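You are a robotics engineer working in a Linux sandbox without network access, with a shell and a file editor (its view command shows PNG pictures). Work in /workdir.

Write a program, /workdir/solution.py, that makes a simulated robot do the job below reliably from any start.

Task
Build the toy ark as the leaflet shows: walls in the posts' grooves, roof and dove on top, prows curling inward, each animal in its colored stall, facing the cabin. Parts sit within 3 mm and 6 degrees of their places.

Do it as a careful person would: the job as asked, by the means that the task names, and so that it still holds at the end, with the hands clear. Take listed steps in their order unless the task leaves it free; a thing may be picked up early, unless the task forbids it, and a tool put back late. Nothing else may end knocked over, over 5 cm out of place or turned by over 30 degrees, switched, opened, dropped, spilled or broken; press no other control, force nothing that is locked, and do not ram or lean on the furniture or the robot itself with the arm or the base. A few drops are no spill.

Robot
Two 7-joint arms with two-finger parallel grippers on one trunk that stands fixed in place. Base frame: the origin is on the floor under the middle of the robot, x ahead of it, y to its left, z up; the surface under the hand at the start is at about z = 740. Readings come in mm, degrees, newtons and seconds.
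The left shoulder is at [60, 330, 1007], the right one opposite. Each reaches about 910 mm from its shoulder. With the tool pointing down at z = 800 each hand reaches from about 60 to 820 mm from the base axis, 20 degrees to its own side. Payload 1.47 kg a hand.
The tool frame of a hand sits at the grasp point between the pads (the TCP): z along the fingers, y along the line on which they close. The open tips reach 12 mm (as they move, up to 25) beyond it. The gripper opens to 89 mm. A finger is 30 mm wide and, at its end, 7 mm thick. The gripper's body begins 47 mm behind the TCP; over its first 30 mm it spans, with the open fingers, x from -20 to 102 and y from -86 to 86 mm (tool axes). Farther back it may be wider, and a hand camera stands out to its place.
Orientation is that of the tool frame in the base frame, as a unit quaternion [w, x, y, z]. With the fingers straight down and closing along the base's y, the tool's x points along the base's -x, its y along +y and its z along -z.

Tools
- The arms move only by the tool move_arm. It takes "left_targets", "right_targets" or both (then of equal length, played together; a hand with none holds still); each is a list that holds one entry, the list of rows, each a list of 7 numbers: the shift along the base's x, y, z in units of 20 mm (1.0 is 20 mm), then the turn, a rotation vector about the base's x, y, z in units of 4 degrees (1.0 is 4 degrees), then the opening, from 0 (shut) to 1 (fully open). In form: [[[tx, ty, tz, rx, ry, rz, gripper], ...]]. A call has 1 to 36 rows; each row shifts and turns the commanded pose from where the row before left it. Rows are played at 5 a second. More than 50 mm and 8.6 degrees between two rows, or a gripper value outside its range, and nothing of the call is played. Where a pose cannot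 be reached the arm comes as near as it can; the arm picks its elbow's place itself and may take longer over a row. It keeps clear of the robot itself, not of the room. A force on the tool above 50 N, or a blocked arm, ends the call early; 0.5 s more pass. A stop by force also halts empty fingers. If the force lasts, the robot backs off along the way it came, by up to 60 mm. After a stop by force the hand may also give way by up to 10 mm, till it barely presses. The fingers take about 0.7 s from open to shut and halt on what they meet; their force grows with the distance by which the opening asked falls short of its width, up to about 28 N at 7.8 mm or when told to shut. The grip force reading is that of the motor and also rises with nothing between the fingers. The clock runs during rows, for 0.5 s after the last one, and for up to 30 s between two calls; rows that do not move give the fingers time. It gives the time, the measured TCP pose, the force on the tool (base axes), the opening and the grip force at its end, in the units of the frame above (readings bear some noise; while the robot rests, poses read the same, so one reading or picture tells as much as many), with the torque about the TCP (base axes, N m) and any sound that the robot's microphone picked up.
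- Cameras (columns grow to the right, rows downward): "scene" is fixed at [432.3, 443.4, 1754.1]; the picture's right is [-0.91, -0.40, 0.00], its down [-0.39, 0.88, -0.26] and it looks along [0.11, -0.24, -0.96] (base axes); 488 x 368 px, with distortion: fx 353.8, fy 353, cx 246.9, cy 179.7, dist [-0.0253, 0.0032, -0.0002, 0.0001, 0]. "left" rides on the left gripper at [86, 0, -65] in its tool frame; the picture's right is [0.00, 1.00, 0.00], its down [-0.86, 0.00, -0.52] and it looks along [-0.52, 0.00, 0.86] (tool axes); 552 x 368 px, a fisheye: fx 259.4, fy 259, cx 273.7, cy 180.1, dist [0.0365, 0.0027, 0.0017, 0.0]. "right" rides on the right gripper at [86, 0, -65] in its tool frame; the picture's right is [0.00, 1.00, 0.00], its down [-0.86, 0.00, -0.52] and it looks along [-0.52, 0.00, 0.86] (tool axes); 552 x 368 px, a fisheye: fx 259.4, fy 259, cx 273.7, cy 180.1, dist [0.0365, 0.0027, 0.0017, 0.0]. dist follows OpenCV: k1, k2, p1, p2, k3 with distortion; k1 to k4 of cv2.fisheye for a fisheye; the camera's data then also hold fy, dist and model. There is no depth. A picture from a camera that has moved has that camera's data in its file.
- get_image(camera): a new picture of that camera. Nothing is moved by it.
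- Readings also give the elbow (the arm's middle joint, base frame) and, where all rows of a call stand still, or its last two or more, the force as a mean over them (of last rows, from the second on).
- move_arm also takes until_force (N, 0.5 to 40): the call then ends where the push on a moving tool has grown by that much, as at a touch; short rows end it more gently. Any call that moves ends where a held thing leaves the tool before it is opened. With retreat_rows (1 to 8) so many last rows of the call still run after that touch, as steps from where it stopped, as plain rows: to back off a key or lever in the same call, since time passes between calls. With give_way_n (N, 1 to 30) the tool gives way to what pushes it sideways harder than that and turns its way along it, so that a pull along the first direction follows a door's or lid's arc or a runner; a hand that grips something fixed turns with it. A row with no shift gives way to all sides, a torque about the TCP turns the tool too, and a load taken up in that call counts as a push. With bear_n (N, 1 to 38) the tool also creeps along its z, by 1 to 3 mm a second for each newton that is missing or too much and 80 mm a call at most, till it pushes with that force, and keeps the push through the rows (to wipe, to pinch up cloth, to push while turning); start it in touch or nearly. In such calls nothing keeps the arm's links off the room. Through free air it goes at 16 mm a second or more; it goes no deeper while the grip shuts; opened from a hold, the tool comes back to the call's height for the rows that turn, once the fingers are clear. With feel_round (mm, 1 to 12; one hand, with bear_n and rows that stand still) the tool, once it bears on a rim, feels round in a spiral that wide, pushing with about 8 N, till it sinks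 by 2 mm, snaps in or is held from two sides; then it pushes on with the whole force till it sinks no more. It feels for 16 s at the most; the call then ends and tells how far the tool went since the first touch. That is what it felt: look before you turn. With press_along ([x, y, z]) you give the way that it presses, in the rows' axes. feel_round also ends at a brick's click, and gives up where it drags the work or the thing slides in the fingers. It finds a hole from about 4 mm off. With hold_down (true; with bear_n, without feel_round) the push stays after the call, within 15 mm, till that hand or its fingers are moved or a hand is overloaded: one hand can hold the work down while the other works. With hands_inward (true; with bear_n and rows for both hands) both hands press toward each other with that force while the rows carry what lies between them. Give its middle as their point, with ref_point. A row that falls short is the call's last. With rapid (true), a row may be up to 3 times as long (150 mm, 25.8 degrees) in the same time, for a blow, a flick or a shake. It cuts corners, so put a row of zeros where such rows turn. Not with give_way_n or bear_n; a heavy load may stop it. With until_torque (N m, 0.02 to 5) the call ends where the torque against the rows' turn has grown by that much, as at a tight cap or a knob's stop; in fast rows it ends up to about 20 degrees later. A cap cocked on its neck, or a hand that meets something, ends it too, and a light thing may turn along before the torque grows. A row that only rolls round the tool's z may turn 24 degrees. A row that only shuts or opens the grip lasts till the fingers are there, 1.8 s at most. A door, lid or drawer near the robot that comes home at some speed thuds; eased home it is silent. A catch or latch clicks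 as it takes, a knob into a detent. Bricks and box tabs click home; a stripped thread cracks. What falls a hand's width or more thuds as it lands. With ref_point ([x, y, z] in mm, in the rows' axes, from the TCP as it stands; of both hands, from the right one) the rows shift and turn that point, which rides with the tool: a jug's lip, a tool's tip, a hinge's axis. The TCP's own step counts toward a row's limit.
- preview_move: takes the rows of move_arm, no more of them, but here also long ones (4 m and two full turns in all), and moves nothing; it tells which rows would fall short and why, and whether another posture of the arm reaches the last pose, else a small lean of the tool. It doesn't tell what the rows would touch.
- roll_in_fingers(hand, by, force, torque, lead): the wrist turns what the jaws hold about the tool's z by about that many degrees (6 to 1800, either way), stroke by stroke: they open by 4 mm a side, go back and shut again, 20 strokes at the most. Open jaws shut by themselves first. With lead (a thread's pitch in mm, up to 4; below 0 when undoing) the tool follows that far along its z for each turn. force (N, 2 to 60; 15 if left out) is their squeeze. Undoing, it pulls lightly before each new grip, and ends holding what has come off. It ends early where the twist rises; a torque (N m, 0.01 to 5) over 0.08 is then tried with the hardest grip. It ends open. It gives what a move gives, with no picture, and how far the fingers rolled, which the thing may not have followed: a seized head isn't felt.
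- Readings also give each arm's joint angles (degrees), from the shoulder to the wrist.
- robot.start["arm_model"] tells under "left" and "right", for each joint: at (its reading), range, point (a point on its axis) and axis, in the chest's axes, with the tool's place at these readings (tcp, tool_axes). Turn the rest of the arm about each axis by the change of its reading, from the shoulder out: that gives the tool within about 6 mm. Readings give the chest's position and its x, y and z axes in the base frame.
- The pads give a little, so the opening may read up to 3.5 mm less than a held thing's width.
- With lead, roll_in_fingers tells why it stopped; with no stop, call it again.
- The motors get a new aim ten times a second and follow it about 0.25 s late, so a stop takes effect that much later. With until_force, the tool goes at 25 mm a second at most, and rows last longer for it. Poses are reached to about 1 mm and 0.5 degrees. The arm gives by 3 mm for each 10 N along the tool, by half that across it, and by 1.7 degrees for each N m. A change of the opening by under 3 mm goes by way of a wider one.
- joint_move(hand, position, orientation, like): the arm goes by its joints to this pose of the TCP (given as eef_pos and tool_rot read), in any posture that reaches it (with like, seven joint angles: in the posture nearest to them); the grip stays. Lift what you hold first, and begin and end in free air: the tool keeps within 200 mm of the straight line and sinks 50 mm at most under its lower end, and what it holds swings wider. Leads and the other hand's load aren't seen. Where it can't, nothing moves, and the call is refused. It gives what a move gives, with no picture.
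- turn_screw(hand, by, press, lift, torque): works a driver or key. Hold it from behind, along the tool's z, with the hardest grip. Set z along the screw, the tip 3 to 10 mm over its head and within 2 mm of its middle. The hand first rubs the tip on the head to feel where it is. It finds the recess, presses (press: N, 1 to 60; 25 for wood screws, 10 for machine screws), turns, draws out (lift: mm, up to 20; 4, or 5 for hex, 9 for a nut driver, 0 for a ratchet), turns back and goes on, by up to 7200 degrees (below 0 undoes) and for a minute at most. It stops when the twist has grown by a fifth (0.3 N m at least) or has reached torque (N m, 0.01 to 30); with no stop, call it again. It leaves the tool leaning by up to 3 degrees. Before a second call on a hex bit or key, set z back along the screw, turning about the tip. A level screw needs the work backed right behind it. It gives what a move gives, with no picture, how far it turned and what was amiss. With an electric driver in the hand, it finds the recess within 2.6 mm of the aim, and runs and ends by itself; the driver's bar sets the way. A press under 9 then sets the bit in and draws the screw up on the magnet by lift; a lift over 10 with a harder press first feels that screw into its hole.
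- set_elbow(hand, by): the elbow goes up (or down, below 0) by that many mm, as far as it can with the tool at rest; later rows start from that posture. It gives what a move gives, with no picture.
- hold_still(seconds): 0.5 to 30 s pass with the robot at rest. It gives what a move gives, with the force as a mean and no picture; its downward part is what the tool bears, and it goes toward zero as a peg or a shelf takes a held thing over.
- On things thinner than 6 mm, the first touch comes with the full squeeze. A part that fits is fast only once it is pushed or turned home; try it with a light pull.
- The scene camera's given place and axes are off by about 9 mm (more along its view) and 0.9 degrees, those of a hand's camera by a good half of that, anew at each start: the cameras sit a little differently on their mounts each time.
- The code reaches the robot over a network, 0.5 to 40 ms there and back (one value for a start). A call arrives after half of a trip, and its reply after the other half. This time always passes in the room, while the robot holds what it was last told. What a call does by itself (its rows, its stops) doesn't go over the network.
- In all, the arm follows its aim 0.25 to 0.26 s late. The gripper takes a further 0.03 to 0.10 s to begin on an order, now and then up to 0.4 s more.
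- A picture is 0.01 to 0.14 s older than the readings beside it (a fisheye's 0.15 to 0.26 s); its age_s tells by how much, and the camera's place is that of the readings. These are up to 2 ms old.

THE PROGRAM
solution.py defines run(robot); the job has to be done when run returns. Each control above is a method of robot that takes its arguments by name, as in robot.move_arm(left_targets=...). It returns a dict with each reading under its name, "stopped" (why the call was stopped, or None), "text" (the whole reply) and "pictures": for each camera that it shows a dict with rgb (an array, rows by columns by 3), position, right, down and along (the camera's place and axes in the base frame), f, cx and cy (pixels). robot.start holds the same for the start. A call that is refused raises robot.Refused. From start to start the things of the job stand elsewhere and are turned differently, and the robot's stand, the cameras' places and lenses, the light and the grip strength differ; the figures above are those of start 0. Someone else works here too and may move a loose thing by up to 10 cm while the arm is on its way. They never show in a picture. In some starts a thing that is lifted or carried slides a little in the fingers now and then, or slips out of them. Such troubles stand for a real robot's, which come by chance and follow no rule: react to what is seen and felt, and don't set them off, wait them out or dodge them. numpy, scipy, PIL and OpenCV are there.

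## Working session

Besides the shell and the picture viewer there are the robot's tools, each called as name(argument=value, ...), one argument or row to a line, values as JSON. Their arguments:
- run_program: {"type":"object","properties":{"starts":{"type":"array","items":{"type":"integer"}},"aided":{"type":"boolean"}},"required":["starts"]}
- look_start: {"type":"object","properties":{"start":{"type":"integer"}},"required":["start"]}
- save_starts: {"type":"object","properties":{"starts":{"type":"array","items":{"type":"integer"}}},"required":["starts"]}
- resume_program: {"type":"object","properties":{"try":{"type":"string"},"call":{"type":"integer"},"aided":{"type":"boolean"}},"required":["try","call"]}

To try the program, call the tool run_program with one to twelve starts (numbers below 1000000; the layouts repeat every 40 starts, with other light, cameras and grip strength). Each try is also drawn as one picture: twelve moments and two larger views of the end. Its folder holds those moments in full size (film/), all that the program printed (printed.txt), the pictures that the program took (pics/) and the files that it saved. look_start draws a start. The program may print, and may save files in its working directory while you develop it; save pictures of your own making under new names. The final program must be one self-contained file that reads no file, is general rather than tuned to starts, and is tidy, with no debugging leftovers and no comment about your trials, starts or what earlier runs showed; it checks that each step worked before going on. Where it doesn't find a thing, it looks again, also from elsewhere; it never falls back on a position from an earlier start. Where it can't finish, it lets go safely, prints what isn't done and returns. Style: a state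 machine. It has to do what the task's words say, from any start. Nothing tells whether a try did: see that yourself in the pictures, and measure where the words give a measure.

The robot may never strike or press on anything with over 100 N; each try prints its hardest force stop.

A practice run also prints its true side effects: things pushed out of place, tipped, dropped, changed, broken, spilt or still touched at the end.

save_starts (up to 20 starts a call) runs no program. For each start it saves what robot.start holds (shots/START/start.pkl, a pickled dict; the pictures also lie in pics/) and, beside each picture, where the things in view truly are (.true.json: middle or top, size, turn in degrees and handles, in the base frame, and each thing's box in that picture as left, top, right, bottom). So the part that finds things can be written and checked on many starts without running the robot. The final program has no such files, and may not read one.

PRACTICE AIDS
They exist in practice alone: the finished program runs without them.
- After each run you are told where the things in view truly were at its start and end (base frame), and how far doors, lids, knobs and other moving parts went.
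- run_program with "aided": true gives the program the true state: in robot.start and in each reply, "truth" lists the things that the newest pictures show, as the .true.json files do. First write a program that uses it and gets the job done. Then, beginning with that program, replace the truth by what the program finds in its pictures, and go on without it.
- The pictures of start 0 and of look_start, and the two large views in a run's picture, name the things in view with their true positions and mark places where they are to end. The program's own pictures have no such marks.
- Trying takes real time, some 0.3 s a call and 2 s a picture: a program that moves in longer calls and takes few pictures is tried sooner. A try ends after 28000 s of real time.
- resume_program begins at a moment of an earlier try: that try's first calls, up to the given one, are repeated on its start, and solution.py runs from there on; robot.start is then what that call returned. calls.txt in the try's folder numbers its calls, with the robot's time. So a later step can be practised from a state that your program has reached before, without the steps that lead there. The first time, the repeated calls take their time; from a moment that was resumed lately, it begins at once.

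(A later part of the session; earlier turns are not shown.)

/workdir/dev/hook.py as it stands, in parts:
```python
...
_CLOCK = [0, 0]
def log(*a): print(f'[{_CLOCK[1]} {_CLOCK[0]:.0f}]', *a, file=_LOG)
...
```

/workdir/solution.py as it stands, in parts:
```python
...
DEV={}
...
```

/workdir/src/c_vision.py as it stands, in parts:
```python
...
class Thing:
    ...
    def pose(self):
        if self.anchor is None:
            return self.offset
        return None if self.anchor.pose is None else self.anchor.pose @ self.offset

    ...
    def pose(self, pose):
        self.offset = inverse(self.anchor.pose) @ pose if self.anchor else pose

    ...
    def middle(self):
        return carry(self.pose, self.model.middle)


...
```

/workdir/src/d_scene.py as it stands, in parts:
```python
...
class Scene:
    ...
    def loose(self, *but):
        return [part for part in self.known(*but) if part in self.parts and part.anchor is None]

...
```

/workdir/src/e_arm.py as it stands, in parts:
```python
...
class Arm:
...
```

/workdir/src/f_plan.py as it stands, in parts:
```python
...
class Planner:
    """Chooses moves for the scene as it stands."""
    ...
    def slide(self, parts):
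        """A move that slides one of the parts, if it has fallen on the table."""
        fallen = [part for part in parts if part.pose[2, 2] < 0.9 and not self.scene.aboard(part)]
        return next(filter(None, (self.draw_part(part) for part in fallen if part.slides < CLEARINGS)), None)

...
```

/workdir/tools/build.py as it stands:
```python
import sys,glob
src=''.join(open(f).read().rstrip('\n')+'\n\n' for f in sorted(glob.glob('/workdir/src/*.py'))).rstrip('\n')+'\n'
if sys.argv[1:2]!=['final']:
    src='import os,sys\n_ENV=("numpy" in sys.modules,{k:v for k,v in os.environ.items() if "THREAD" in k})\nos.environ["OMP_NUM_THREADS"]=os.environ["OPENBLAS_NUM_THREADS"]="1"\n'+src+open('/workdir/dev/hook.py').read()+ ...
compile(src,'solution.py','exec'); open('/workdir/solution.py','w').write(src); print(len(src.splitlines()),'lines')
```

```bash
cd /workdir && cat src/d_scene.py src/e_arm.py
```

```text
# ------------------------------------------------------------------ what stands where

STOCK = {"post": 4, "door wall": 1, "window wall": 1, "end wall": 2, "elephant": 2, "giraffe": 2, "lion": 2,
         "sheep": 2, "prow": 2, "roof": 1, "dove": 1}
WALLS = ("door wall", "window wall", "end wall")
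CONVINCING = 1.0
HOVER = 65.0


class Job(NamedTuple):
    """A part's seat on the hull (the dove's: on the roof), how deep it goes in, and what must be there before."""
    name: str
    x: float
    y: float
    yaw: float
    rim: float
    depth: float
    needs: tuple = ()


JOBS = [*(Job("post", x, y, yaw, DECK, POST_DEPTH) for x, y, yaw in POST_SOCKETS),
        *(Job(name, x, y, yaw, DECK + CABIN, CABIN, ("post",)) for name, x, y, yaw in (
            ("window wall", 0, 36, 0), ("door wall", 0, -36, 0), ("end wall", 55, 0, 90), ("end wall", -55, 0, 90))),
        *(Job(name, x, y, 180 if x > 0 else 0, DECK, STALL_DEPTH)
          for name, (x, _) in STALLS.items() for y in (STALL_ROW, -STALL_ROW)),
        Job("prow", PROW_END, 0, 0, DECK, PROW_DEPTH), Job("prow", -PROW_END, 0, 180, DECK, PROW_DEPTH),
        Job("roof", 0, 0, 0, DECK + CABIN, PLUG_DEPTH, ("post", *WALLS)),
        Job("dove", 0, 0, 0, RIDGE, PEG_DEPTH, ("roof",))]


class Place(NamedTuple):
    """A pose for a part, in the frame of the thing that takes it this deep (None: on the table)."""
    offset: np.ndarray
    anchor: Thing = None
    depth: float = 0.0
    cost: float = 0.0

    @property
    def pose(self):
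        return self.anchor.pose @ self.offset if self.anchor else self.offset

    @property
    def rise(self):
        return max(HOVER, self.depth + 20)

    def holds(self, part, millimetres=3.0, degrees=6.0):
        return (length(carry(self.pose, part.model.middle) - part.middle) < millimetres and
                length(twist(self.pose, part.pose)) < degrees)


def separation(first, second):
    """The least distance between two things, seen from above."""
    first, second = (carry(thing.pose, thing.model.cloud)[:, :2] for thing in (first, second))
    return cKDTree(second).query(first)[0].min()


class Scene:
    def __init__(self):
        self.hull, self.leaflet, self.rack, self.holder = map(Thing, ("hull", "leaflet", "full rack", "holder"))
        self.parts = [Thing(name) for name, count in STOCK.items() for _ in range(count)]
        self.things = [self.hull, self.leaflet, self.rack, self.holder] + self.parts
        self.table, self.highest, self.suspect = 740.0, 840.0, None
        self.tabletop, self.bare = np.ones(Layer.SHAPE, bool), np.zeros(Layer.SHAPE)

    def known(self, *but):
        return [thing for thing in self.things if thing.pose is not None and thing not in but]

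    def missing(self, things=None):
        return [thing for thing in things or self.things if thing.offset is None]

    def loose(self, *but):
        return [part for part in self.known(*but) if part in self.parts and part.anchor is None]

    def top(self):
        """The height above which nothing on the table is in the way."""
        standing = [thing for thing in self.known(self.leaflet) if not isinstance(thing.anchor, Arm)]
        self.highest = max([self.highest] + [carry(thing.pose, thing.model.corners)[:, 2].max() for thing in standing])
        return self.highest

    def open_jobs(self):
        return [job for job in JOBS if not any(part.job is job for part in self.parts)]

    def ready_jobs(self):
        waiting = {job.name for job in self.open_jobs()}
        return [job for job in self.open_jobs() if not waiting & set(job.needs)]

    def settle(self):
        """Count each part that sits in a seat of its kind, and no other, as doing that job."""
        for part in self.parts:
            if part.pose is not None and not isinstance(part.anchor, Arm):
                part.job, seats = None, [(job, seat) for job in self.open_jobs() + [part.job] if job and
                                         job.name == part.name for seat in self.seats(job)]
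                part.job, seat = next((pair for pair in seats if pair[1].holds(part)), (None, None))
                part.attach(seat and seat.anchor)

    def seats(self, job):
        """The job's place; for a part that is the same from both sides, also turned round."""
        anchor = next(part for part in self.parts if part.name == "roof") if job.name == "dove" else self.hull
        if anchor.pose is None:
            return []
        back = 180 if job.name == "dove" and anchor.pose[:3, 0] @ self.hull.pose[:3, 0] < 0 else 0
        return [Place(flat(job.x, job.y, job.rim - job.depth, job.yaw + back + yaw), anchor, job.depth)
                for yaw in ((0, 180) if job.name in (*WALLS, "roof") else (0,))]

    def neighbours(self, thing, point):
        """The other parts about a point that could make way, the nearest first."""
        if thing in self.parts and self.aboard(thing):
            near = [part for part in self.known(thing) if part.job and part.name in (*STALLS, *WALLS, "prow")]
        else:
            near = [part for part in self.loose(thing) if part.name not in WALLS]
        near = [(length((part.middle - point)[:2]), part) for part in near]
        return [part for distance, part in sorted(near, key=lambda pair: pair[0]) if distance < 135]

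    def over_deck(self, points):
        points = carry(inverse(self.hull.pose), points)
        return (points[:, 2] > DECK - 5) & (self.hull.model.distance(points * (X + Y) + 39 * Z, 12) < 10)

    def aboard(self, part):
        return self.over_deck([part.middle])[0]

    def room(self, part, reserved=()):
        """For each cell of the table, how far it is from everything but the part."""
        taken = np.vstack([*reserved, *(carry(thing.pose, thing.model.cloud) for thing in self.known(part))])
        return np.minimum(cKDTree(taken[:, :2]).query(Layer.cells())[0], self.bare.ravel() + 15)

    def free_spots(self, part, radius, reserved):
        """Well spread spots of bare table before the hull, with the room to spare around a part of this radius."""
        cells, room = Layer.cells(), self.room(part, reserved) - radius
        usable = (room > 0) & (self.bare.ravel() > radius + 5) & (cells[:, 0] < self.hull.pose[0, 3] - 30)
        usable &= length(cells - part.middle[:2]) > 40
        spots = []
        while usable.any() and len(spots) < 16:
            best = np.argmax(np.where(usable, np.minimum(room, 50) - np.abs(cells[:, 1]) / 15, -np.inf))
            spots.append((cells[best], room[best]))
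            usable &= length(cells - cells[best]) > 55
        return spots

    def slots(self, name, on_end=False):
        """Where the rack or the holder can take such a part, also standing on an end if asked."""
        if name in WALLS and self.rack.pose is not None:
            rests = [rest for rest in MODELS[name].rests if rest[2, 2] > 0.9 or on_end and abs(rest[2, 0]) > 0.9]
            return [(self.rack, self.rack.pose @ flat(0, y, SLOT_FLOOR, yaw) @ rest) for y, long in RACK_SLOTS
                    if (long < 80) == (name == "end wall") for rest in rests for yaw in (0, 180)[:1 + on_end]
                    if np.ptp(carry(rest, MODELS[name].corners)[:, 0]) < long]
        if name in ("prow", "dove") and self.holder.pose is not None:
            return [(self.holder, self.holder.pose @ flat(x, 0, SLOT_FLOOR, yaw)) for x, wide in HOLDER_SLOTS
                    for yaw in (0, 90, 180, 270) if (wide > 12) == (name == "prow")]
        return []

    def clashes(self, trial, *but):
        """Whether the trial would share its room with a known thing."""
        points = carry(trial.pose, 0.8 * trial.model.cloud[::3] + 0.2 * trial.model.middle)
        return any((other.model.distance(carry(inverse(other.pose), points), 1) < -1).mean() > 0.3 or
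                   length(other.middle - trial.middle) < 12 for other in self.known(*but)
                   if length(other.middle - trial.middle) < other.model.radius + trial.model.radius)

    def gap(self, points, *but):
        """How far the points stay clear of all known things, up to 5 mm; below zero they cut into one."""
        return min(other.model.distance(carry(inverse(other.pose), points), 5).min() for other in self.known(*but))

    def borne(self, trial):
        """Whether the trial touches the table or something on it, and cuts into neither."""
        points = carry(trial.pose, trial.model.cloud)
        return abs(min(points[:, 2].min() - self.table, self.gap(points, self.leaflet))) < 3.5

    def judge(self, name, pose, views, others, spread, turning=True):
        """Fit a pose, and those turned from it that look alike, to the edges; gives the best one's merit and thing."""
        model, rated = MODELS[name], []
        close = min(length(view.eye - carry(pose, model.middle)) for view in views) < 220
        for yaw in (0, *(model.turns if turning else ())):
            trial = Thing(name, pose @ flat(*model.middle, yaw) @ shift(-model.middle), spread)
            share, count = refine(trial, views, others, spread, spans=COARSE if close or model.radius > 80 else FINE)
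            rated.append((share, count, likeness(trial, views, others)[0], trial))
            if share + rated[0][2] < CONVINCING - 0.45 and not yaw:
                break
        share, _, paint, best = max(rated, key=lambda r: (r[0] - 0.5) * r[1] / rated[0][1] + r[2])
        if name == "post" and share + paint > CONVINCING - 0.45:
            ends = [np.eye(4)] + [shift(2 * model.middle + foot * Z) @ turn(X, 180)
                                  for foot in (0, POST_DEPTH) if best.pose[2, 2] < 0.9]
            ways = [Thing(name, best.pose @ end @ turn(Z, yaw), spread) for end in ends for yaw in range(0, 360, 90)]
            best = max(ways, key=lambda trial: contrast(trial, views, others) + 2.5 * (trial is ways[0]))
            share, _ = refine(best, views, others, spread)
        return share + paint, best

    def confirm(self, thing, views):
        """Whether the views leave the thing near its pose, which they then improve."""
        others = self.known(thing)
        if likeness(thing, views, others)[1] < min(0.2, (35 / thing.model.radius) ** 2):
            return True
        merit, trial = self.judge(thing.name, thing.pose, views, others, thing.play, False)
        if merit > CONVINCING - 0.3:
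            thing.pose = trial.pose
        return merit > CONVINCING - 0.3

    def examine(self, part, views):
        """See whether a part that was seated is still there, and whether it is raised, tipped or turned round."""
        others, pose = self.known(part), part.pose
        near = best_views(views, part.middle, part.model.radius, others, 4)
        if not near or likeness(part, near, others)[1] < 0.2:
            return
        raised = [pose @ shift(3 * Z) @ turn(tip) for tip in (0 * Y, 9 * Y, -9 * Y, 12 * X, -12 * X)]
        turned = [pose @ turn(Z, 180)] if part.name in STALLS else []
        share, best = best_fit(part.name, [pose, *raised, *turned], near, others, ADRIFT)
        if share < 0.47 or share + likeness(best, near, others)[0] < CONVINCING - 0.3:
            part.lose()
        elif not Place(pose).holds(best) and share > best_fit(part.name, [pose], near, others, SEATED)[0] + 0.08:
            part.pose, part.play = best.pose, ADRIFT

    def notice_gaps(self, view):
        """Give up the poses of nearby things where the view shows bare table instead."""
        for thing in self.loose():
            if length(thing.middle - view.eye) < 330:
                score, share = likeness(thing, [view], self.known(thing))
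                if score < -0.25 and share > 0.5:
                    thing.lose()

    def adopt(self, rated, least):
        """Give the best of the rated poses to the things that are missing; says whether any was taken."""
        before = len(self.missing())
        for merit, trial in sorted(rated, key=lambda pair: -pair[0]):
            wanted = [thing for thing in self.missing() if thing.name == trial.name]
            if merit > least and wanted and not self.clashes(trial):
                wanted[0].pose, wanted[0].play = trial.pose, trial.play
        return len(self.missing()) < before

    def candidates(self, things, views, height, fallen=False, floor=0.0):
        """Rated poses of the missing ones among the things, from blobs of their paint at a height above a floor."""
        names, rated = [thing.name for thing in things if thing.offset is None], []
        layer = Layer(views, self.table + floor + height, self.known(floor and self.hull)) if names else None
        for name in sorted(set(names)):
            model, count = MODELS[name], names.count(name) + 3
            allowed = self.over_deck(layer.points).reshape(Layer.SHAPE) if floor else self.tabletop
            seeds = list(layer.peaks(model.paint, model.radius, allowed)[:count])
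            seeds += [thing.last_seen for thing in things if thing.name == name and thing.offset is None
                      and thing.last_seen is not None and not (fallen or floor)]
            if name == "sheep" and not fallen:
                seeds += list(Layer(views, self.table + 6, self.known()).peaks(GREEN, 20, allowed)[:count])
            for seed in seeds:
                near = best_views(views, seed, model.radius, self.known(), 5)
                rests = model.rests[1:] if fallen else model.rests[:1]
                found = guesses(model, rests, np.r_[seed[:2], self.table + floor], near) if near else []
                rated += [self.judge(name, pose, near, self.known(), ON_LEVEL)
                          for score, pose in found if score > 0.2 and not self.clashes(Thing(name, pose))]
        return rated

    def search(self, things, views, height, least=CONVINCING):
        """Look for things that stand on the table."""
        while self.adopt(self.candidates(things, views, height), least):
            pass

    def slot_candidates(self, views):
        """Rated poses of the missing parts in the rack and the holder."""
        rated = []
        for name in sorted({part.name for part in self.missing(self.parts)}):
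            for _, pose in self.slots(name):
                near = best_views(views, carry(pose, MODELS[name].middle), 20, self.known(), 6)
                if near and not self.clashes(Thing(name, pose)):
                    merit, trial = self.judge(name, pose, near, self.known(), IN_SLOT, False)
                    rated.append((merit + 0.2, trial))
        return rated

    def tumbled_candidates(self, part, views):
        """Rated poses of a part that may lean on or lie on top of other things, about where it was last seen."""
        model, known, found = part.model, self.known(), []
        allowed = (length(Layer.cells() - part.last_seen[:2]) < 180).reshape(Layer.SHAPE)
        for height in (12, 38, DECK + 12, DECK + 45):
            layer = Layer(views, self.table + height, [other for other in known if other in self.parts])
            for seed in layer.peaks(model.paint, model.radius, allowed)[:3]:
                near = best_views(views, seed, model.radius, known, 4)
                if len(near) > 1:
                    found += tumble(model, shift(seed - model.middle), near, (7, 7, 9, 120, 120, 120))
        found = [guess for guess in sorted(found, key=lambda guess: -guess[0])
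                 if guess[0] > 0.3 and not self.clashes(Thing(part.name, guess[1]))]
        return [self.judge(part.name, pose, near, known, ADRIFT) for pose in distinct(model, found, 8)
                if (near := best_views(views, carry(pose, model.middle), model.radius, known, 5))]

    def search_parts(self, views, least=CONVINCING):
        """Look for the missing parts in the slots, standing on the table, lying on it, and lying anyhow."""
        while self.adopt(self.slot_candidates(views), CONVINCING + 0.3):
            pass
        standing = [part for part in self.parts if part.name not in WALLS]
        while self.missing(self.parts):
            rated = self.slot_candidates(views) + self.candidates(standing, views, 28)
            if self.adopt(rated, CONVINCING + 0.25):
                continue
            rated += self.candidates(self.parts, views, 8, fallen=True)
            strays = [part for part in self.missing(self.parts) if part.last_seen is not None]
            rated += self.candidates(strays, views, 8, fallen=True, floor=DECK)
            rated += [(merit - 0.08, trial) for part in strays for merit, trial in self.tumbled_candidates(part, views)
                      if self.borne(trial)]
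            if not self.adopt(rated, least):
                rated = [pair for pair in rated if pair[0] > CONVINCING - 0.1 and not self.clashes(pair[1])]
                self.suspect = max(rated, key=lambda pair: pair[0])[1].middle if rated else None
                break

    def search_fixtures(self, views):
        """With the hull found: the table's extent, the leaflet behind the hull, the rack and the holder."""
        bare = cv2.morphologyEx((Layer(views, self.table, []).evidence(TABLE) > 0.45).astype("u1"),
                                cv2.MORPH_OPEN, np.ones((5, 5)))
        if bare.any():
            left, top, wide, _ = cv2.boundingRect(bare)
            self.tabletop[:] = False
            self.tabletop[max(top - 2, 0):, max(left - 2, 0):left + wide + 2] = True
        if self.leaflet.pose is None:
            model, start = self.leaflet.model, shift(self.hull.pose[:2, 3], self.table)
            steps = itertools.product(range(60, 300, 20), range(-240, 241, 40), (-12, 0, 12))
            poses = moved(start, start[:3, 3], list(steps))
            near = best_views(views, start[:3, 3] + 160 * X, 150, [], 6)
            score, pose = climb(model, poses[support(model, poses, near).argmax()], near, 22, 6, 8)
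            if score > 0.3:
                self.leaflet.pose = pose
        self.search([self.rack], views, 45, 0.7)
        self.search([self.holder], views, 20, 0.7)
        if self.rack.pose is not None:
            self.rack.model = MODELS["rack"]

    def map_table(self, views):
        """For each cell of the table, how far it is to the table's edge or to something unknown."""
        layer = Layer(views, self.table, self.known())
        clutter = layer.average(lambda view, pixels: 1 - view.evidence(pixels, TABLE).clip(0)) > 0.65
        clutter = cv2.morphologyEx(clutter.astype("u1"), cv2.MORPH_OPEN, np.ones((5, 5))) | ~self.tabletop
        self.bare = Layer.STEP * cv2.distanceTransform(np.pad(1 - clutter, 1), cv2.DIST_L2, 5)[1:-1, 1:-1]

# ------------------------------------------------------------------ the arms

LONGEST_STRETCH = 640.0


def down(yaw, lean=0.0, towards=0.0):
    """Fingers down with the camera at yaw + 180 degrees, then leant so that they point towards a heading."""
    return turn(carry(turn(Z, towards), -Y), lean) @ turn(Z, yaw) @ turn(Y, 180)


class Setback(Exception):
    """A step did not go as planned; the text says what was seen or felt."""


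class Arm:
    def __init__(self, robot, side):
        self.robot, self.side, self.sign = robot, side, 1 if side == "left" else -1
        model, chest = robot.start["arm_model"][side], np.array(robot.start["chest position"])
        self.home, self.ranges = np.array(model["at"]), np.array(model["range"])
        self.points, self.axes = model["point"] + chest, unit(np.array(model["axis"]))
        self.home_tool = shift(model["tcp"] + chest)
        self.home_tool[:3, :3] = Rotation.from_matrix(np.transpose(model["tool_axes"])).as_matrix()
        self.shoulder = self.points[1]
        self.parking = shift(330, 520 * self.sign, 1080) @ down(180)
        self.camera, self.barred = Camera(), []
        self.note(robot.start)
        self.aim, self.opening = self.pose, min(self.width, FULL_OPENING)

    def note(self, reply):
        self.pose = shift(reply[self.side + "_eef_pos"])
        self.pose[:3, :3] = Rotation.from_quat(np.roll(reply[self.side + "_tool_rot"], -1)).as_matrix()
        self.width = reply[self.side + "_gripper_width"]
        self.stopped = reply.get("stopped")

    def chain(self, joints):
        """For rows of joint angles: the tool's poses, and each joint's point and axis."""
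        poses, points, axes = np.tile(np.eye(4), (len(joints), 1, 1)), [], []
        for point, axis, angles in zip(self.points, self.axes, (joints - self.home).T):
            points.append(poses[:, :3, :3] @ point + poses[:, :3, 3])
            axes.append(poses[:, :3, :3] @ axis)
            poses[:, :3, :3] = poses[:, :3, :3] @ Rotation.from_rotvec(np.outer(angles, axis), True).as_matrix()
            poses[:, :3, 3] = points[-1] - poses[:, :3, :3] @ point
        return poses @ self.home_tool, np.stack(points, 1), np.stack(axes, 1)

    def posture(self, poses, swivel):
        """Elbow-up joint angles for the poses, and whether the arm can take each with ease."""
        poses = np.array(poses).reshape(-1, 4, 4)
        joints = np.tile([0.0, 20, swivel, 90, 0, 70, 0], (len(poses), 1))
        joints[:, 0] = self.axes[0, 2] * heading((poses[:, :3, 3] - 247 * poses[:, :3, 2] - self.shoulder).T)
        free = [0, 1, 3, 4, 5, 6]
        for step in range(14):
            tools, points, axes = self.chain(joints)
            swing = Rotation.from_matrix(poses[:, :3, :3] @ tools[:, :3, :3].transpose(0, 2, 1)).as_rotvec()
            if not step:
                joints[:, 6] = np.sign((swing * axes[:, 6]).sum(1)) * np.degrees(length(swing))
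                continue
            error = np.c_[(poses[:, :3, 3] - tools[:, :3, 3]) / 300, swing]
            rates = np.concatenate([np.cross(axes, tools[:, None, :3, 3] - points) / 300, axes], 2)[:, free]
            damped = rates @ rates.transpose(0, 2, 1) + 3e-4 * np.eye(6)
            change = np.linalg.solve(damped, rates @ error[..., None])[..., 0]
            joints[:, free] += np.degrees(change) / np.maximum(1, np.abs(change).max(1) / 0.4)[:, None]
        joints[:, 6] = (joints[:, 6] + 180) % 360 - 180
        legal = ((joints > self.ranges[:, 0] + 8) & (joints < self.ranges[:, 1] - 8)).all(1)
        legal &= (joints[:, 5] > 10) & (np.abs(joints[:, 4]) < 125) & (length(error) < 0.003)
        return joints, legal & (length(points[:, 4] - self.shoulder) < LONGEST_STRETCH + 5)

    def spare(self, poses):
        """A quick estimate of the reach, in mm, that is left at each pose."""
        wrist = poses[:, :3, 3] - 247 * poses[:, :3, 2] - self.shoulder
        return LONGEST_STRETCH - np.hypot(dot(wrist, poses[:, :3, 2]), length(np.cross(wrist, poses[:, :3, 2])) - 76)

    def reaches(self, poses):
        """Joint angles for the first pose from which all are reached with ease, the elbow swung if need be."""
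        if any(length((poses[0] - pose)[:3, 3]) < 15 and length(twist(poses[0], pose)) < 8 for pose in self.barred):
            return None
        for swivel in (0, 30, -30, 60):
            joints, legal = self.posture(poses, swivel)
            if legal.all() and np.ptp(joints, axis=0).max() < 60:
                return joints[0].tolist()
        return None

    def rows(self, goal, step=40.0):
        """Rows that take the commanded pose straight to the goal."""
        way, swing = goal[:3, 3] - self.aim[:3, 3], twist(self.aim, goal)
        count = int(max(1, np.ceil(length(way) / step), np.ceil(length(swing) / 8)))
        return [np.r_[way / 20 / count, swing / 4 / count, self.opening / FULL_OPENING].tolist()] * count

    def play(self, rows, **options):
        self.note(self.robot.move_arm(**{self.side + "_targets": [rows]}, **options))

    def glide(self, goal, step=40.0, touch=None):
        """Go straight to the goal; with touch, stop at a push of that many newtons and say so."""
        start, rows = self.aim, self.rows(goal, step)
        self.aim = goal
        for first in range(0, len(rows), 36):
            self.play(rows[first:first + 36], **({"until_force": touch} if touch else {}))
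            if self.stopped:
                way = unit(goal[:3, 3] - start[:3, 3])
                self.aim = shift(way * (way @ (self.pose - goal)[:3, 3])) @ goal
                if not touch:
                    raise Setback(f"the {self.side} arm was {self.stopped}")
                return True
        return False

    def edge(self, goal, touch=6.0):
        """Go to the goal with care, through what ought to be free air."""
        if self.glide(goal, 5, touch):
            raise Setback(f"the {self.side} arm was {self.stopped}")

    def steer(self, hold, target, gain, step=5.0, touch=2.5):
        """Take a held part to the target's height, making up for a share of its measured error on the way."""
        now, pivot = self.pose @ hold, (self.aim @ hold)[:3, 3]
        way, swing = (target - now)[:3, 3] * [gain, gain, 1], gain * twist(now, target)
        return self.glide(shift(pivot + way) @ turn(swing) @ shift(-pivot) @ self.aim, step, touch)

    def wipe(self, path, push):
        """Go along a level path, given from where the hand is, while bearing down."""
        steps = np.diff(path, axis=0, prepend=0) / 20
        self.play([[x, y, 0, 0, 0, 0, self.opening / FULL_OPENING] for x, y in steps.tolist()],
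                  bear_n=push, press_along=[0, 0, -1])
        self.aim = shift(path[-1], self.pose[2, 3] - 0.3 * push - self.aim[2, 3]) @ self.aim

    def rub(self, radius, push):
        self.wipe(np.vstack([circle(0, 0, radius, 8), (radius, 0), (0, 0)]), push)

    def jump(self, goal, *then):
        """Go to the goal by the joints, in a posture that also suits the poses that follow."""
        joints = self.reaches([goal, *then]) or self.reaches([goal]) or self.posture(goal, 0)[0][0].tolist()
        orientation = np.roll(Rotation.from_matrix(goal[:3, :3]).as_quat(), 1)
        self.note(self.robot.joint_move(hand=self.side, position=goal[:3, 3].tolist(),
                                        orientation=orientation.tolist(), like=joints))
        self.aim = self.pose if self.stopped else goal
        if self.stopped:
            raise Setback(f"the {self.side} arm was {self.stopped}")

    def within_reach(self, pose):
        """The pose, drawn in towards the shoulder if it has to be."""
        inwards = unit((self.shoulder - pose[:3, 3]) * [1, 1, 0])
        poses = [shift(inwards * distance) @ pose for distance in range(0, 400, 8)]
        return poses[np.argmax(self.spare(np.array(poses)) > -1)]

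    def aloft(self, pose, height):
        return self.within_reach(shift(0, 0, max(0, height - pose[2, 3])) @ pose)

    def travel(self, goal, height, *then):
        """Rise to the height, cross over and come down to the goal."""
        if self.aim[2, 3] < height - 5:
            self.glide(self.aloft(self.aim, height))
        hub, above = shift(480, 280 * self.sign, max(height, 1020)), self.aloft(goal, height)
        nearer = shift(90 * unit((hub - above)[:3, 3])) @ above
        for *detour, end in ([above], [nearer], [hub @ down(180), above],
                             [hub @ down(90 * self.sign), hub @ down(180), nearer]):
            try:
                for pose in detour:
                    self.jump(pose)
                self.jump(end, goal, *then)
                break
            except self.robot.Refused:
                if detour:
                    self.glide(shift((hub - self.aim)[:3, 3]) @ self.aim)
        else:
            self.barred.append(goal)
            raise Setback(f"the {self.side} arm finds no way to {goal[:3, 3].round()}")
        if end is nearer:
            self.glide(above)
        if length((self.aim - goal)[:3, 3]) > 1:
            self.edge(goal)

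    def grip(self, opening):
        self.opening = float(np.clip(opening, 0, FULL_OPENING))
        self.play(self.rows(self.aim))

    def rest(self):
        self.note(self.robot.hold_still(seconds=0.5))

    def look(self):
        self.rest()
        picture = self.robot.get_image(camera=self.side)["pictures"][self.side]
        return View(picture, self.pose, self.width, self.camera)
```

```bash
cd /workdir && cat >> dev/hook.py <<'EOF'
_next_move = Planner.next_move
def next_move(self, job):
    if DEV.get('force'):
        m = self.slide([p for p in self.scene.loose() if p.slides == 0])
        if m: log('  FORCED slide', m.thing.name, m.thing.middle.round(), 'pull', m.pull.round() if m.pull is not None else None); return m
    return _next_move(self, job)
Planner.next_move = next_move
_wipe = Arm.wipe
def wipe(self, path, push):
    p = self.pose[:3, 3].copy(); _wipe(self, path, push)
    if len(path) > 15: log('  WIPE', (self.pose[:3, 3] - p).round(1), 'F', self.force, self.stopped)
Arm.wipe = wipe
EOF
cat > /tmp/cfg2.py <<'EOF'
DEV['until']=lambda b,n: _CLOCK[0]>800
DEV['force']=True
DEV['starts']={0:dict(only=('prow','sheep'),drop=('prow','sheep'),along=(.2,.7)),
 5:dict(only=('lion','giraffe'),drop=('lion','giraffe'),along=(.2,.7)),
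 43:dict(only=('post',),drop=('post',),along=(0,.6)),
 22:dict(only=('elephant','prow'),drop=('elephant','prow'),along=(.4,.8))}
EOF
python tools/build.py "$(cat /tmp/cfg2.py)"; cat dev/dry.py; cat tools/lg2.sh; (time python dev/dry.py 3 43) 2>&1 | tail -30
```

```text
2190 lines
exec(open('/workdir/dev/h.py').read())
if os.environ.get('HH'): HANDY_HULL=float(os.environ['HH'])
def fake_scene(st):
    if os.path.exists(f'/workdir/dev/scene{st}.pkl') and st not in(26,35):
        S,V=load_scene(st); S.map_table(V)
        if not S.missing(): return S
    S=Scene(); rng=np.random.default_rng(st)
    for t in truth_of(st):
        x=[x for x in S.missing() if x.name==t.name][0]; x.pose=t.pose
    door=[x for x in S.parts if x.name=='door wall'][0]; pr=[x for x in S.parts if x.name=='prow']
    S.rack.pose=shift(door.pose[0,3],door.pose[1,3]+19,740); S.rack.model=MODELS['rack']
    S.holder.pose=shift((pr[0].pose[:2,3]+pr[1].pose[:2,3])/2,740)
    far=max([t.middle[0] for t in S.loose() if abs(t.middle[1]-S.hull.middle[1])<230]+[0])
    S.leaflet.pose=shift(max(S.hull.pose[0,3]+130,far+30),S.hull.pose[1,3],740)
    c=Layer.cells(); front=S.rack.pose[0,3]-265
    S.bare=np.minimum.reduce([c[:,0]-front,S.rack.pose[1,3]+100-c[:,1],c[:,1]-S.holder.pose[1,3]+70]).clip(0).reshape(Layer.SHAPE)
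    for x in S.missing():
        while True:
            T=Thing(x.name,flat(rng.uniform(front+20,front+220),rng.uniform(S.holder.pose[1,3]-80,S.rack.pose[1,3]+40),740,rng.uniform(0,360)))
            if all(separation(T,o)>22 and length((T.middle-o.middle)[:2])>45 for o in S.known()) and (S.known()[0].model.distance(carry(inverse(S.hull.pose),T.middle[None]))>20) and all(o.model.distance(carry(inverse(o.pose),[T.pose[:3,3]+[0,0,12]]))[0]>20 for o in S.known()): break
        x.pose=T.pose
    return S
def topview(S,fn):
    im=np.dstack([(S.bare*3).clip(0,60)]*3).astype('u1'); im=cv2.resize(im,None,fx=5,fy=5,interpolation=0)
    for t in S.known():
        for p in carry(t.pose,t.model.cloud): cv2.circle(im,tuple((p[:2]-Layer.CORNER).astype(int)[::-1].tolist()),1,COLS[t.model.paint].tolist())
    save(fn,im[::-1,::-1])
def why(S,arms,job):
    P=Planner(S,arms); print('WHY',job.name,desc(S.hull)); topview(S,'/workdir/view/a.png')
    for part in [p for p in S.loose() if p.name==job.name]:
        for seat in S.seats(job):
            st=Place(part.pose); sq=len(P.options(part,st,seat,True)[0])>0; G,c=P.options(part,st,seat,sq); a=P.rate(part,st,G); b=P.rate(part,seat,G)
            print(desc(part),'pick',np.isfinite(a).sum(1),a.min(1),'seat',np.isfinite(b).sum(1),b.min(1),'both',np.isfinite(c).sum(1),c.min(1))
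            for r,k in list(zip(*np.unravel_index(np.argsort(c,None)[:4],c.shape))):
                if np.isfinite(c[r,k]):
                    for pl in (st,seat):
                        t=pl.pose@G[k].tool; J,ok=arms[r].posture([t,shift(0,0,pl.rise)@t],0); print('    ',r,c[r,k].round(1),t[:3,3],t[:3,2],J.round(0).tolist(),ok)
def dry(st,verbose=False):
    S=fake_scene(st)
    for p in S.parts: p.play=IN_SLOT if p.name in WALLS+('prow',) else ON_LEVEL
    arms=[Arm(FakeRobot(st),s) for s in('left','right')]; out=[]; t=time.process_time(); x0=S.hull.pose[0,3]; n=0
    rng=np.random.default_rng(st+int(os.environ.get('SEED',0))); FALL=os.environ.get('FALL','').split(',')
    for job in JOBS:
        fell=False
        if job.name in FALL or FALL==['all']:
            T=[p for p in S.loose() if p.name==job.name][0]; R=T.model.rests; deck=os.environ.get('DECK'); old=T.pose
            for _ in range(3000):
                r=rng.integers(1,len(R)) if rng.random()<.3 and job.name not in WALLS else rng.integers(1,3 if job.name!='post' else 5)
                xy=carry(S.hull.pose,[rng.uniform(-170,170),rng.uniform(-55,55),DECK]) if deck else np.r_[rng.uniform(460,680),rng.uniform(-250,350),740]
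                T.pose=flat(*xy,rng.uniform(0,360))@R[r]; pts=carry(T.pose,T.model.cloud)
                if deck and (abs((inverse(S.hull.pose)@np.r_[xy,1])[0])<60 and job.name!='post' or S.hull.model.distance(carry(inverse(S.hull.pose),xy[None]-3*Z))[0]>-2): continue
                if all(o.model.distance(carry(inverse(o.pose),pts+Z*.6),3).min()>(.3 if o is S.hull else 1) for o in S.known(T)): fell=True; break
            else: T.pose=old
            if fell: out.append(f'| {job.name} r{r} {xy[:2].round()}:')
        for k in range(16):
            if any(p.name in job.needs for p in S.loose()): out.append(f'SKIP:{job.name}'); break
            m=Planner(S,arms).next_move(S.ready_jobs()[0] if job in S.open_jobs() and not any(o.startswith('FAIL') for o in out) else job)
            if os.environ.get('WHY') and (m is None or k==4 and job.name!="post"): why(S,arms,job); return
            if m is None: out.append(f'FAIL:{job.name}'); break
            T=m.thing; lean=lambda P:round(np.degrees(np.arccos(-(P@m.grasp.tool)[2,2].clip(-1,1))))
            if m.pull is not None:
                hook=(T.pose@m.grasp.tool@[0,0,25,1])[:3]-T.middle; tq=np.cross(hook,m.pull)[2]; c2=(120 if T.name=='hull' else 45)**2; e=tq/length(m.pull)
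                f=(1-6/length(m.pull))/(1+e*e/c2); new=moved(T.pose,T.middle,[(*m.pull[:2]*f,np.degrees(tq*f/c2))])[0]
                out.append(f'draw-{T.name[0]}{m.arm.side[0]}{lean(T.pose)}'); T.pose=new; continue
            txt=f'{T.name[:3]}{m.arm.side[0].upper()}{lean(T.pose)}/{lean(m.place.pose)}({m.cost:.0f})'+('' if m.grasp.square else 'ROUGH')
            T.moves+=1; T.anchor=T.job=None; T.pose=m.place.pose; n+=1
            if not m.place.cost:
                S.settle()
                if verbose or fell or m.cost>6: out.append(txt)
                if T.job is job: break
                continue
            out.append('>'+txt+('@slot' if m.place.anchor else '')+('' if T.pose[2,2]>.9 else '@lie'))
        else: out.append(f'LOOP:{job.name}')
    print(st,f'hull {x0:.0f}>{S.hull.pose[0,3]:.0f},{S.hull.pose[1,3]:.0f} n={n} {time.process_time()-t:.0f}s',' '.join(out),flush=True)
if __name__=='__main__':
    for st in map(int,sys.argv[1:]): dry(st,len(sys.argv)<4)
#!/bin/bash
# very condensed log
grep -v "^\[[0-9 ]*\]     [a-z]" /workdir/runs/$1/log.txt | grep -v -E "confirm (approach|align|release) [a-z ]* True|picked w|slippage 0.0|state (recover|search|drag|withdraw)|glide False|search cpu.*\[\]|array|SETBACK in transport transport: dev drop|seated at|glide True|rub " | sed -E 's/ +/ /g; s/\[ /[/g; s/ \]/]/g; s/up \[-?0\. -?0\. 1\.\]//g; s/ confirm / /' | cut -c1-${2:-160}
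3 hull 728>659,-79 n=25 56s draw-hr14 draw-hl14 >girL0/0(7) draw-hr14 >sheR12/12(7) >sheR0/0(6) draw-hl14 draw-hr14 draw-hl14 >girR45/45(15)ROUGH posR0/0(1) posR12/12(2) posL0/0(1) posL12/12(2) winL24/24(4) dooL12/12(1) endL24/24(5) endL12/12(2) eleR0/0(1) >eleL24/24(8) eleR0/0(1) girL0/0(1) girL12/12(2) lioR0/0(1) lioR24/24(3) sheR12/12(3) sheR12/12(1) proR0/0(1) proR24/24(2) rooR0/0(3) dovR0/0(1)
43 hull 727>655,-78 n=26 50s draw-hr14 >eleR0/0(6) >sheR0/0(6) draw-hl14 draw-hl14 >lioL0/0(6) >sheR0/0(8) draw-hr14 >girR0/0(7) draw-hl14 draw-hr14 draw-hl14 >girR45/45(16)ROUGH posR0/0(1) posR12/12(2) posL0/0(1) posL12/12(2) winL24/24(4) dooL12/12(1) endL24/24(5) endL12/12(2) eleR0/0(1) eleR0/0(1) girL0/0(1) girL12/12(2) lioR0/0(1) lioR24/24(3) sheR12/12(2) sheR12/12(1) proR0/0(1) proR24/24(2) rooR0/0(3) dovR0/0(1)

real	1m54.098s
user	1m51.838s
sys	0m0.460s
```

run_program(
  starts=[0,5,43,22],
  aided=true,
)

```text
start 0: the program ran to its end; ended at 810 s after 448 calls; force stops 0; side effects: none; picture: runs/029_start0/film.png
truly, at the start (base frame, mm): ark hull middle [717.0, 163.0, 767.0], turned -86.0 degrees; grooved post middle [526.0, 426.0, 783.0], turned -112.0 degrees; grooved post middle [447.0, 457.0, 783.0], turned 28.0 degrees; grooved post middle [537.0, 522.0, 783.0], turned 14.0 degrees; grooved post middle [543.0, 475.0, 783.0], turned 65.0 degrees; door wall middle [675.0, 446.0, 782.0], turned 0.0 degrees; window wall middle [675.0, 522.0, 782.0], turned 0.0 degrees; end wall middle [675.0, 484.0, 782.0], turned 0.0 degrees; end wall middle [675.0, 408.0, 782.0], turned 0.0 degrees; ark roof middle [772.0, -160.0, 765.0], turned 130.0 degrees; curled prow middle [487.0, -199.0, 781.0], turned -90.0 degrees; curled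 prow middle [603.0, -199.0, 781.0], turned -90.0 degrees; wooden dove middle [585.0, 21.0, 765.0], turned 42.0 degrees; wooden sheep middle [484.0, 315.0, 759.0], turned -165.0 degrees; wooden sheep middle [479.0, 149.0, 759.0], turned 159.0 degrees; wooden giraffe middle [577.0, 210.0, 780.0], turned -21.0 degrees
truly, at the end (base frame, mm): ark hull middle [695.0, 162.0, 767.0], turned -89.0 degrees; grooved post middle [526.0, 426.0, 783.0], turned -112.0 degrees; grooved post middle [442.0, 462.0, 783.0], turned 50.0 degrees; grooved post middle [537.0, 522.0, 783.0], turned 14.0 degrees; grooved post middle [543.0, 475.0, 783.0], turned 65.0 degrees; door wall middle [675.0, 446.0, 782.0], turned 0.0 degrees; window wall middle [675.0, 522.0, 782.0], turned 0.0 degrees; end wall middle [675.0, 484.0, 782.0], turned 0.0 degrees; end wall middle [675.0, 408.0, 782.0], turned 0.0 degrees; ark roof middle [772.0, -160.0, 765.0], turned 130.0 degrees; curled prow middle [487.0, -199.0, 781.0], turned -90.0 degrees; curled prow middle [603.0, -199.0, 781.0], turned -90.0 degrees; wooden dove middle [585.0, 21.0, 765.0], turned 42.0 degrees; wooden sheep middle [476.0, 467.0, 748.0], turned -165.0 degrees; wooden sheep middle [714.0, 305.0, 806.0], turned -89.0 degrees; wooden giraffe middle [607.0, 217.0, 780.0], turned 13.0 degrees

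start 5: the program ran to its end; ended at 807 s after 434 calls; force stops 0; side effects: none; picture: runs/029_start5/film.png
truly, at the start (base frame, mm): ark hull middle [679.0, 11.0, 767.0], turned -90.0 degrees; grooved post middle [443.0, 365.0, 783.0], turned -83.0 degrees; grooved post middle [474.0, 253.0, 783.0], turned -4.0 degrees; grooved post middle [558.0, 258.0, 783.0], turned -31.0 degrees; grooved post middle [565.0, 327.0, 783.0], turned 61.0 degrees; door wall middle [675.0, 296.0, 782.0], turned 0.0 degrees; window wall middle [675.0, 372.0, 782.0], turned 0.0 degrees; end wall middle [675.0, 334.0, 782.0], turned 0.0 degrees; end wall middle [675.0, 258.0, 782.0], turned 0.0 degrees; ark roof middle [764.0, -330.0, 765.0], turned 42.0 degrees; curled prow middle [487.0, -349.0, 781.0], turned -90.0 degrees; curled prow middle [603.0, -349.0, 781.0], turned -90.0 degrees; wooden dove middle [521.0, -287.0, 765.0], turned -17.0 degrees; wooden sheep middle [504.0, 66.0, 759.0], turned -60.0 degrees; wooden sheep middle [457.0, -136.0, 759.0], turned 176.0 degrees; wooden giraffe middle [777.0, -29.0, 780.0], turned 86.0 degrees
truly, at the end (base frame, mm): ark hull middle [679.0, 11.0, 767.0], turned -91.0 degrees; grooved post middle [443.0, 365.0, 783.0], turned -83.0 degrees; grooved post middle [474.0, 253.0, 783.0], turned -4.0 degrees; grooved post middle [558.0, 258.0, 783.0], turned -31.0 degrees; grooved post middle [565.0, 327.0, 783.0], turned 61.0 degrees; door wall middle [675.0, 296.0, 782.0], turned 0.0 degrees; window wall middle [675.0, 372.0, 782.0], turned 0.0 degrees; end wall middle [675.0, 334.0, 782.0], turned 0.0 degrees; end wall middle [675.0, 258.0, 782.0], turned 0.0 degrees; ark roof middle [764.0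, -330.0, 765.0], turned 42.0 degrees; curled prow middle [487.0, -349.0, 781.0], turned -90.0 degrees; curled prow middle [603.0, -349.0, 781.0], turned -90.0 degrees; wooden dove middle [521.0, -287.0, 765.0], turned -17.0 degrees; wooden sheep middle [504.0, 66.0, 759.0], turned -60.0 degrees; wooden sheep middle [457.0, -136.0, 759.0], turned 176.0 degrees; wooden giraffe middle [710.0, 105.0, 827.0], turned -91.0 degrees

start 43: the program ran to its end; ended at 823 s after 464 calls; force stops 0; side effects: none; picture: runs/029_start43/film.png
truly, at the start (base frame, mm): ark hull middle [727.0, -78.0, 767.0], turned -90.0 degrees; grooved post middle [541.0, 204.0, 783.0], turned -92.0 degrees; grooved post middle [482.0, 251.0, 783.0], turned 14.0 degrees; grooved post middle [552.0, 321.0, 783.0], turned -16.0 degrees; grooved post middle [565.0, 141.0, 783.0], turned 115.0 degrees; door wall middle [725.0, 246.0, 782.0], turned 0.0 degrees; window wall middle [725.0, 322.0, 782.0], turned 0.0 degrees; end wall middle [725.0, 284.0, 782.0], turned 0.0 degrees; end wall middle [725.0, 208.0, 782.0], turned 0.0 degrees; ark roof middle [765.0, -381.0, 765.0], turned -79.0 degrees; curled prow middle [537.0, -399.0, 781.0], turned -90.0 degrees; curled prow middle [653.0, -399.0, 781.0], turned -90.0 degrees; wooden dove middle [638.0, -337.0, 765.0], turned 62.0 degrees; wooden sheep middle [581.0, -229.0, 759.0], turned -161.0 degrees; wooden sheep middle [580.0, -64.0, 759.0], turned 100.0 degrees; wooden giraffe middle [853.0, -6.0, 780.0], turned 112.0 degrees
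truly, at the end (base frame, mm): ark hull middle [659.0, -80.0, 767.0], turned -89.0 degrees; grooved post middle [541.0, 204.0, 783.0], turned -92.0 degrees; grooved post middle [482.0, 251.0, 783.0], turned 14.0 degrees; grooved post middle [552.0, 321.0, 783.0], turned -16.0 degrees; grooved post middle [618.0, 145.0, 750.0], turned 130.0 degrees; door wall middle [725.0, 246.0, 782.0], turned 0.0 degrees; window wall middle [725.0, 322.0, 782.0], turned 0.0 degrees; end wall middle [725.0, 284.0, 782.0], turned 0.0 degrees; end wall middle [725.0, 208.0, 782.0], turned 0.0 degrees; ark roof middle [765.0, -381.0, 765.0], turned -79.0 degrees; curled prow middle [537.0, -399.0, 781.0], turned -90.0 degrees; curled prow middle [653.0, -399.0, 781.0], turned -90.0 degrees; wooden dove middle [638.0, -337.0, 765.0], turned 62.0 degrees; wooden sheep middle [520.0, -145.0, 759.0], turned 0.0 degrees; wooden sheep middle [515.0, -65.0, 759.0], turned 0.0 degrees; wooden giraffe middle [511.0, -310.0, 748.0], turned 30.0 degrees

start 22: the program ran to its end; ended at 852 s after 472 calls; force stops 0; side effects: none; picture: runs/029_start22/film.png
truly, at the start (base frame, mm): ark hull middle [743.0, -29.0, 767.0], turned 76.0 degrees; grooved post middle [622.0, 239.0, 783.0], turned -102.0 degrees; grooved post middle [491.0, 280.0, 783.0], turned 22.0 degrees; grooved post middle [632.0, 304.0, 783.0], turned 2.0 degrees; grooved post middle [560.0, 290.0, 783.0], turned 91.0 degrees; door wall middle [725.0, 246.0, 782.0], turned 0.0 degrees; window wall middle [725.0, 322.0, 782.0], turned 0.0 degrees; end wall middle [725.0, 284.0, 782.0], turned 0.0 degrees; end wall middle [725.0, 208.0, 782.0], turned 0.0 degrees; ark roof middle [881.0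, -385.0, 765.0], turned 173.0 degrees; curled prow middle [537.0, -399.0, 781.0], turned -90.0 degrees; curled prow middle [653.0, -399.0, 781.0], turned -90.0 degrees; wooden dove middle [584.0, -447.0, 746.0], turned -58.0 degrees; wooden sheep middle [556.0, 142.0, 759.0], turned -124.0 degrees; wooden sheep middle [515.0, -104.0, 759.0], turned 108.0 degrees; wooden giraffe middle [520.0, 26.0, 780.0], turned 84.0 degrees
truly, at the end (base frame, mm): ark hull middle [686.0, -26.0, 767.0], turned 92.0 degrees; grooved post middle [622.0, 239.0, 783.0], turned -102.0 degrees; grooved post middle [491.0, 280.0, 783.0], turned 22.0 degrees; grooved post middle [632.0, 304.0, 783.0], turned 2.0 degrees; grooved post middle [560.0, 290.0, 783.0], turned 91.0 degrees; door wall middle [725.0, 246.0, 782.0], turned 0.0 degrees; window wall middle [725.0, 322.0, 782.0], turned 0.0 degrees; end wall middle [725.0, 284.0, 782.0], turned 0.0 degrees; end wall middle [725.0, 208.0, 782.0], turned 0.0 degrees; ark roof middle [881.0, -385.0, 765.0], turned 173.0 degrees; curled prow middle [537.0, -399.0, 781.0], turned -90.0 degrees; curled prow middle [653.0, -399.0, 781.0], turned -90.0 degrees; wooden dove middle [530.0, -486.0, 746.0], turned -58.0 degrees; wooden sheep middle [556.0, 142.0, 759.0], turned -124.0 degrees; wooden sheep middle [515.0, -104.0, 759.0], turned 108.0 degrees; wooden giraffe middle [520.0, 26.0, 780.0], turned 84.0 degrees
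```

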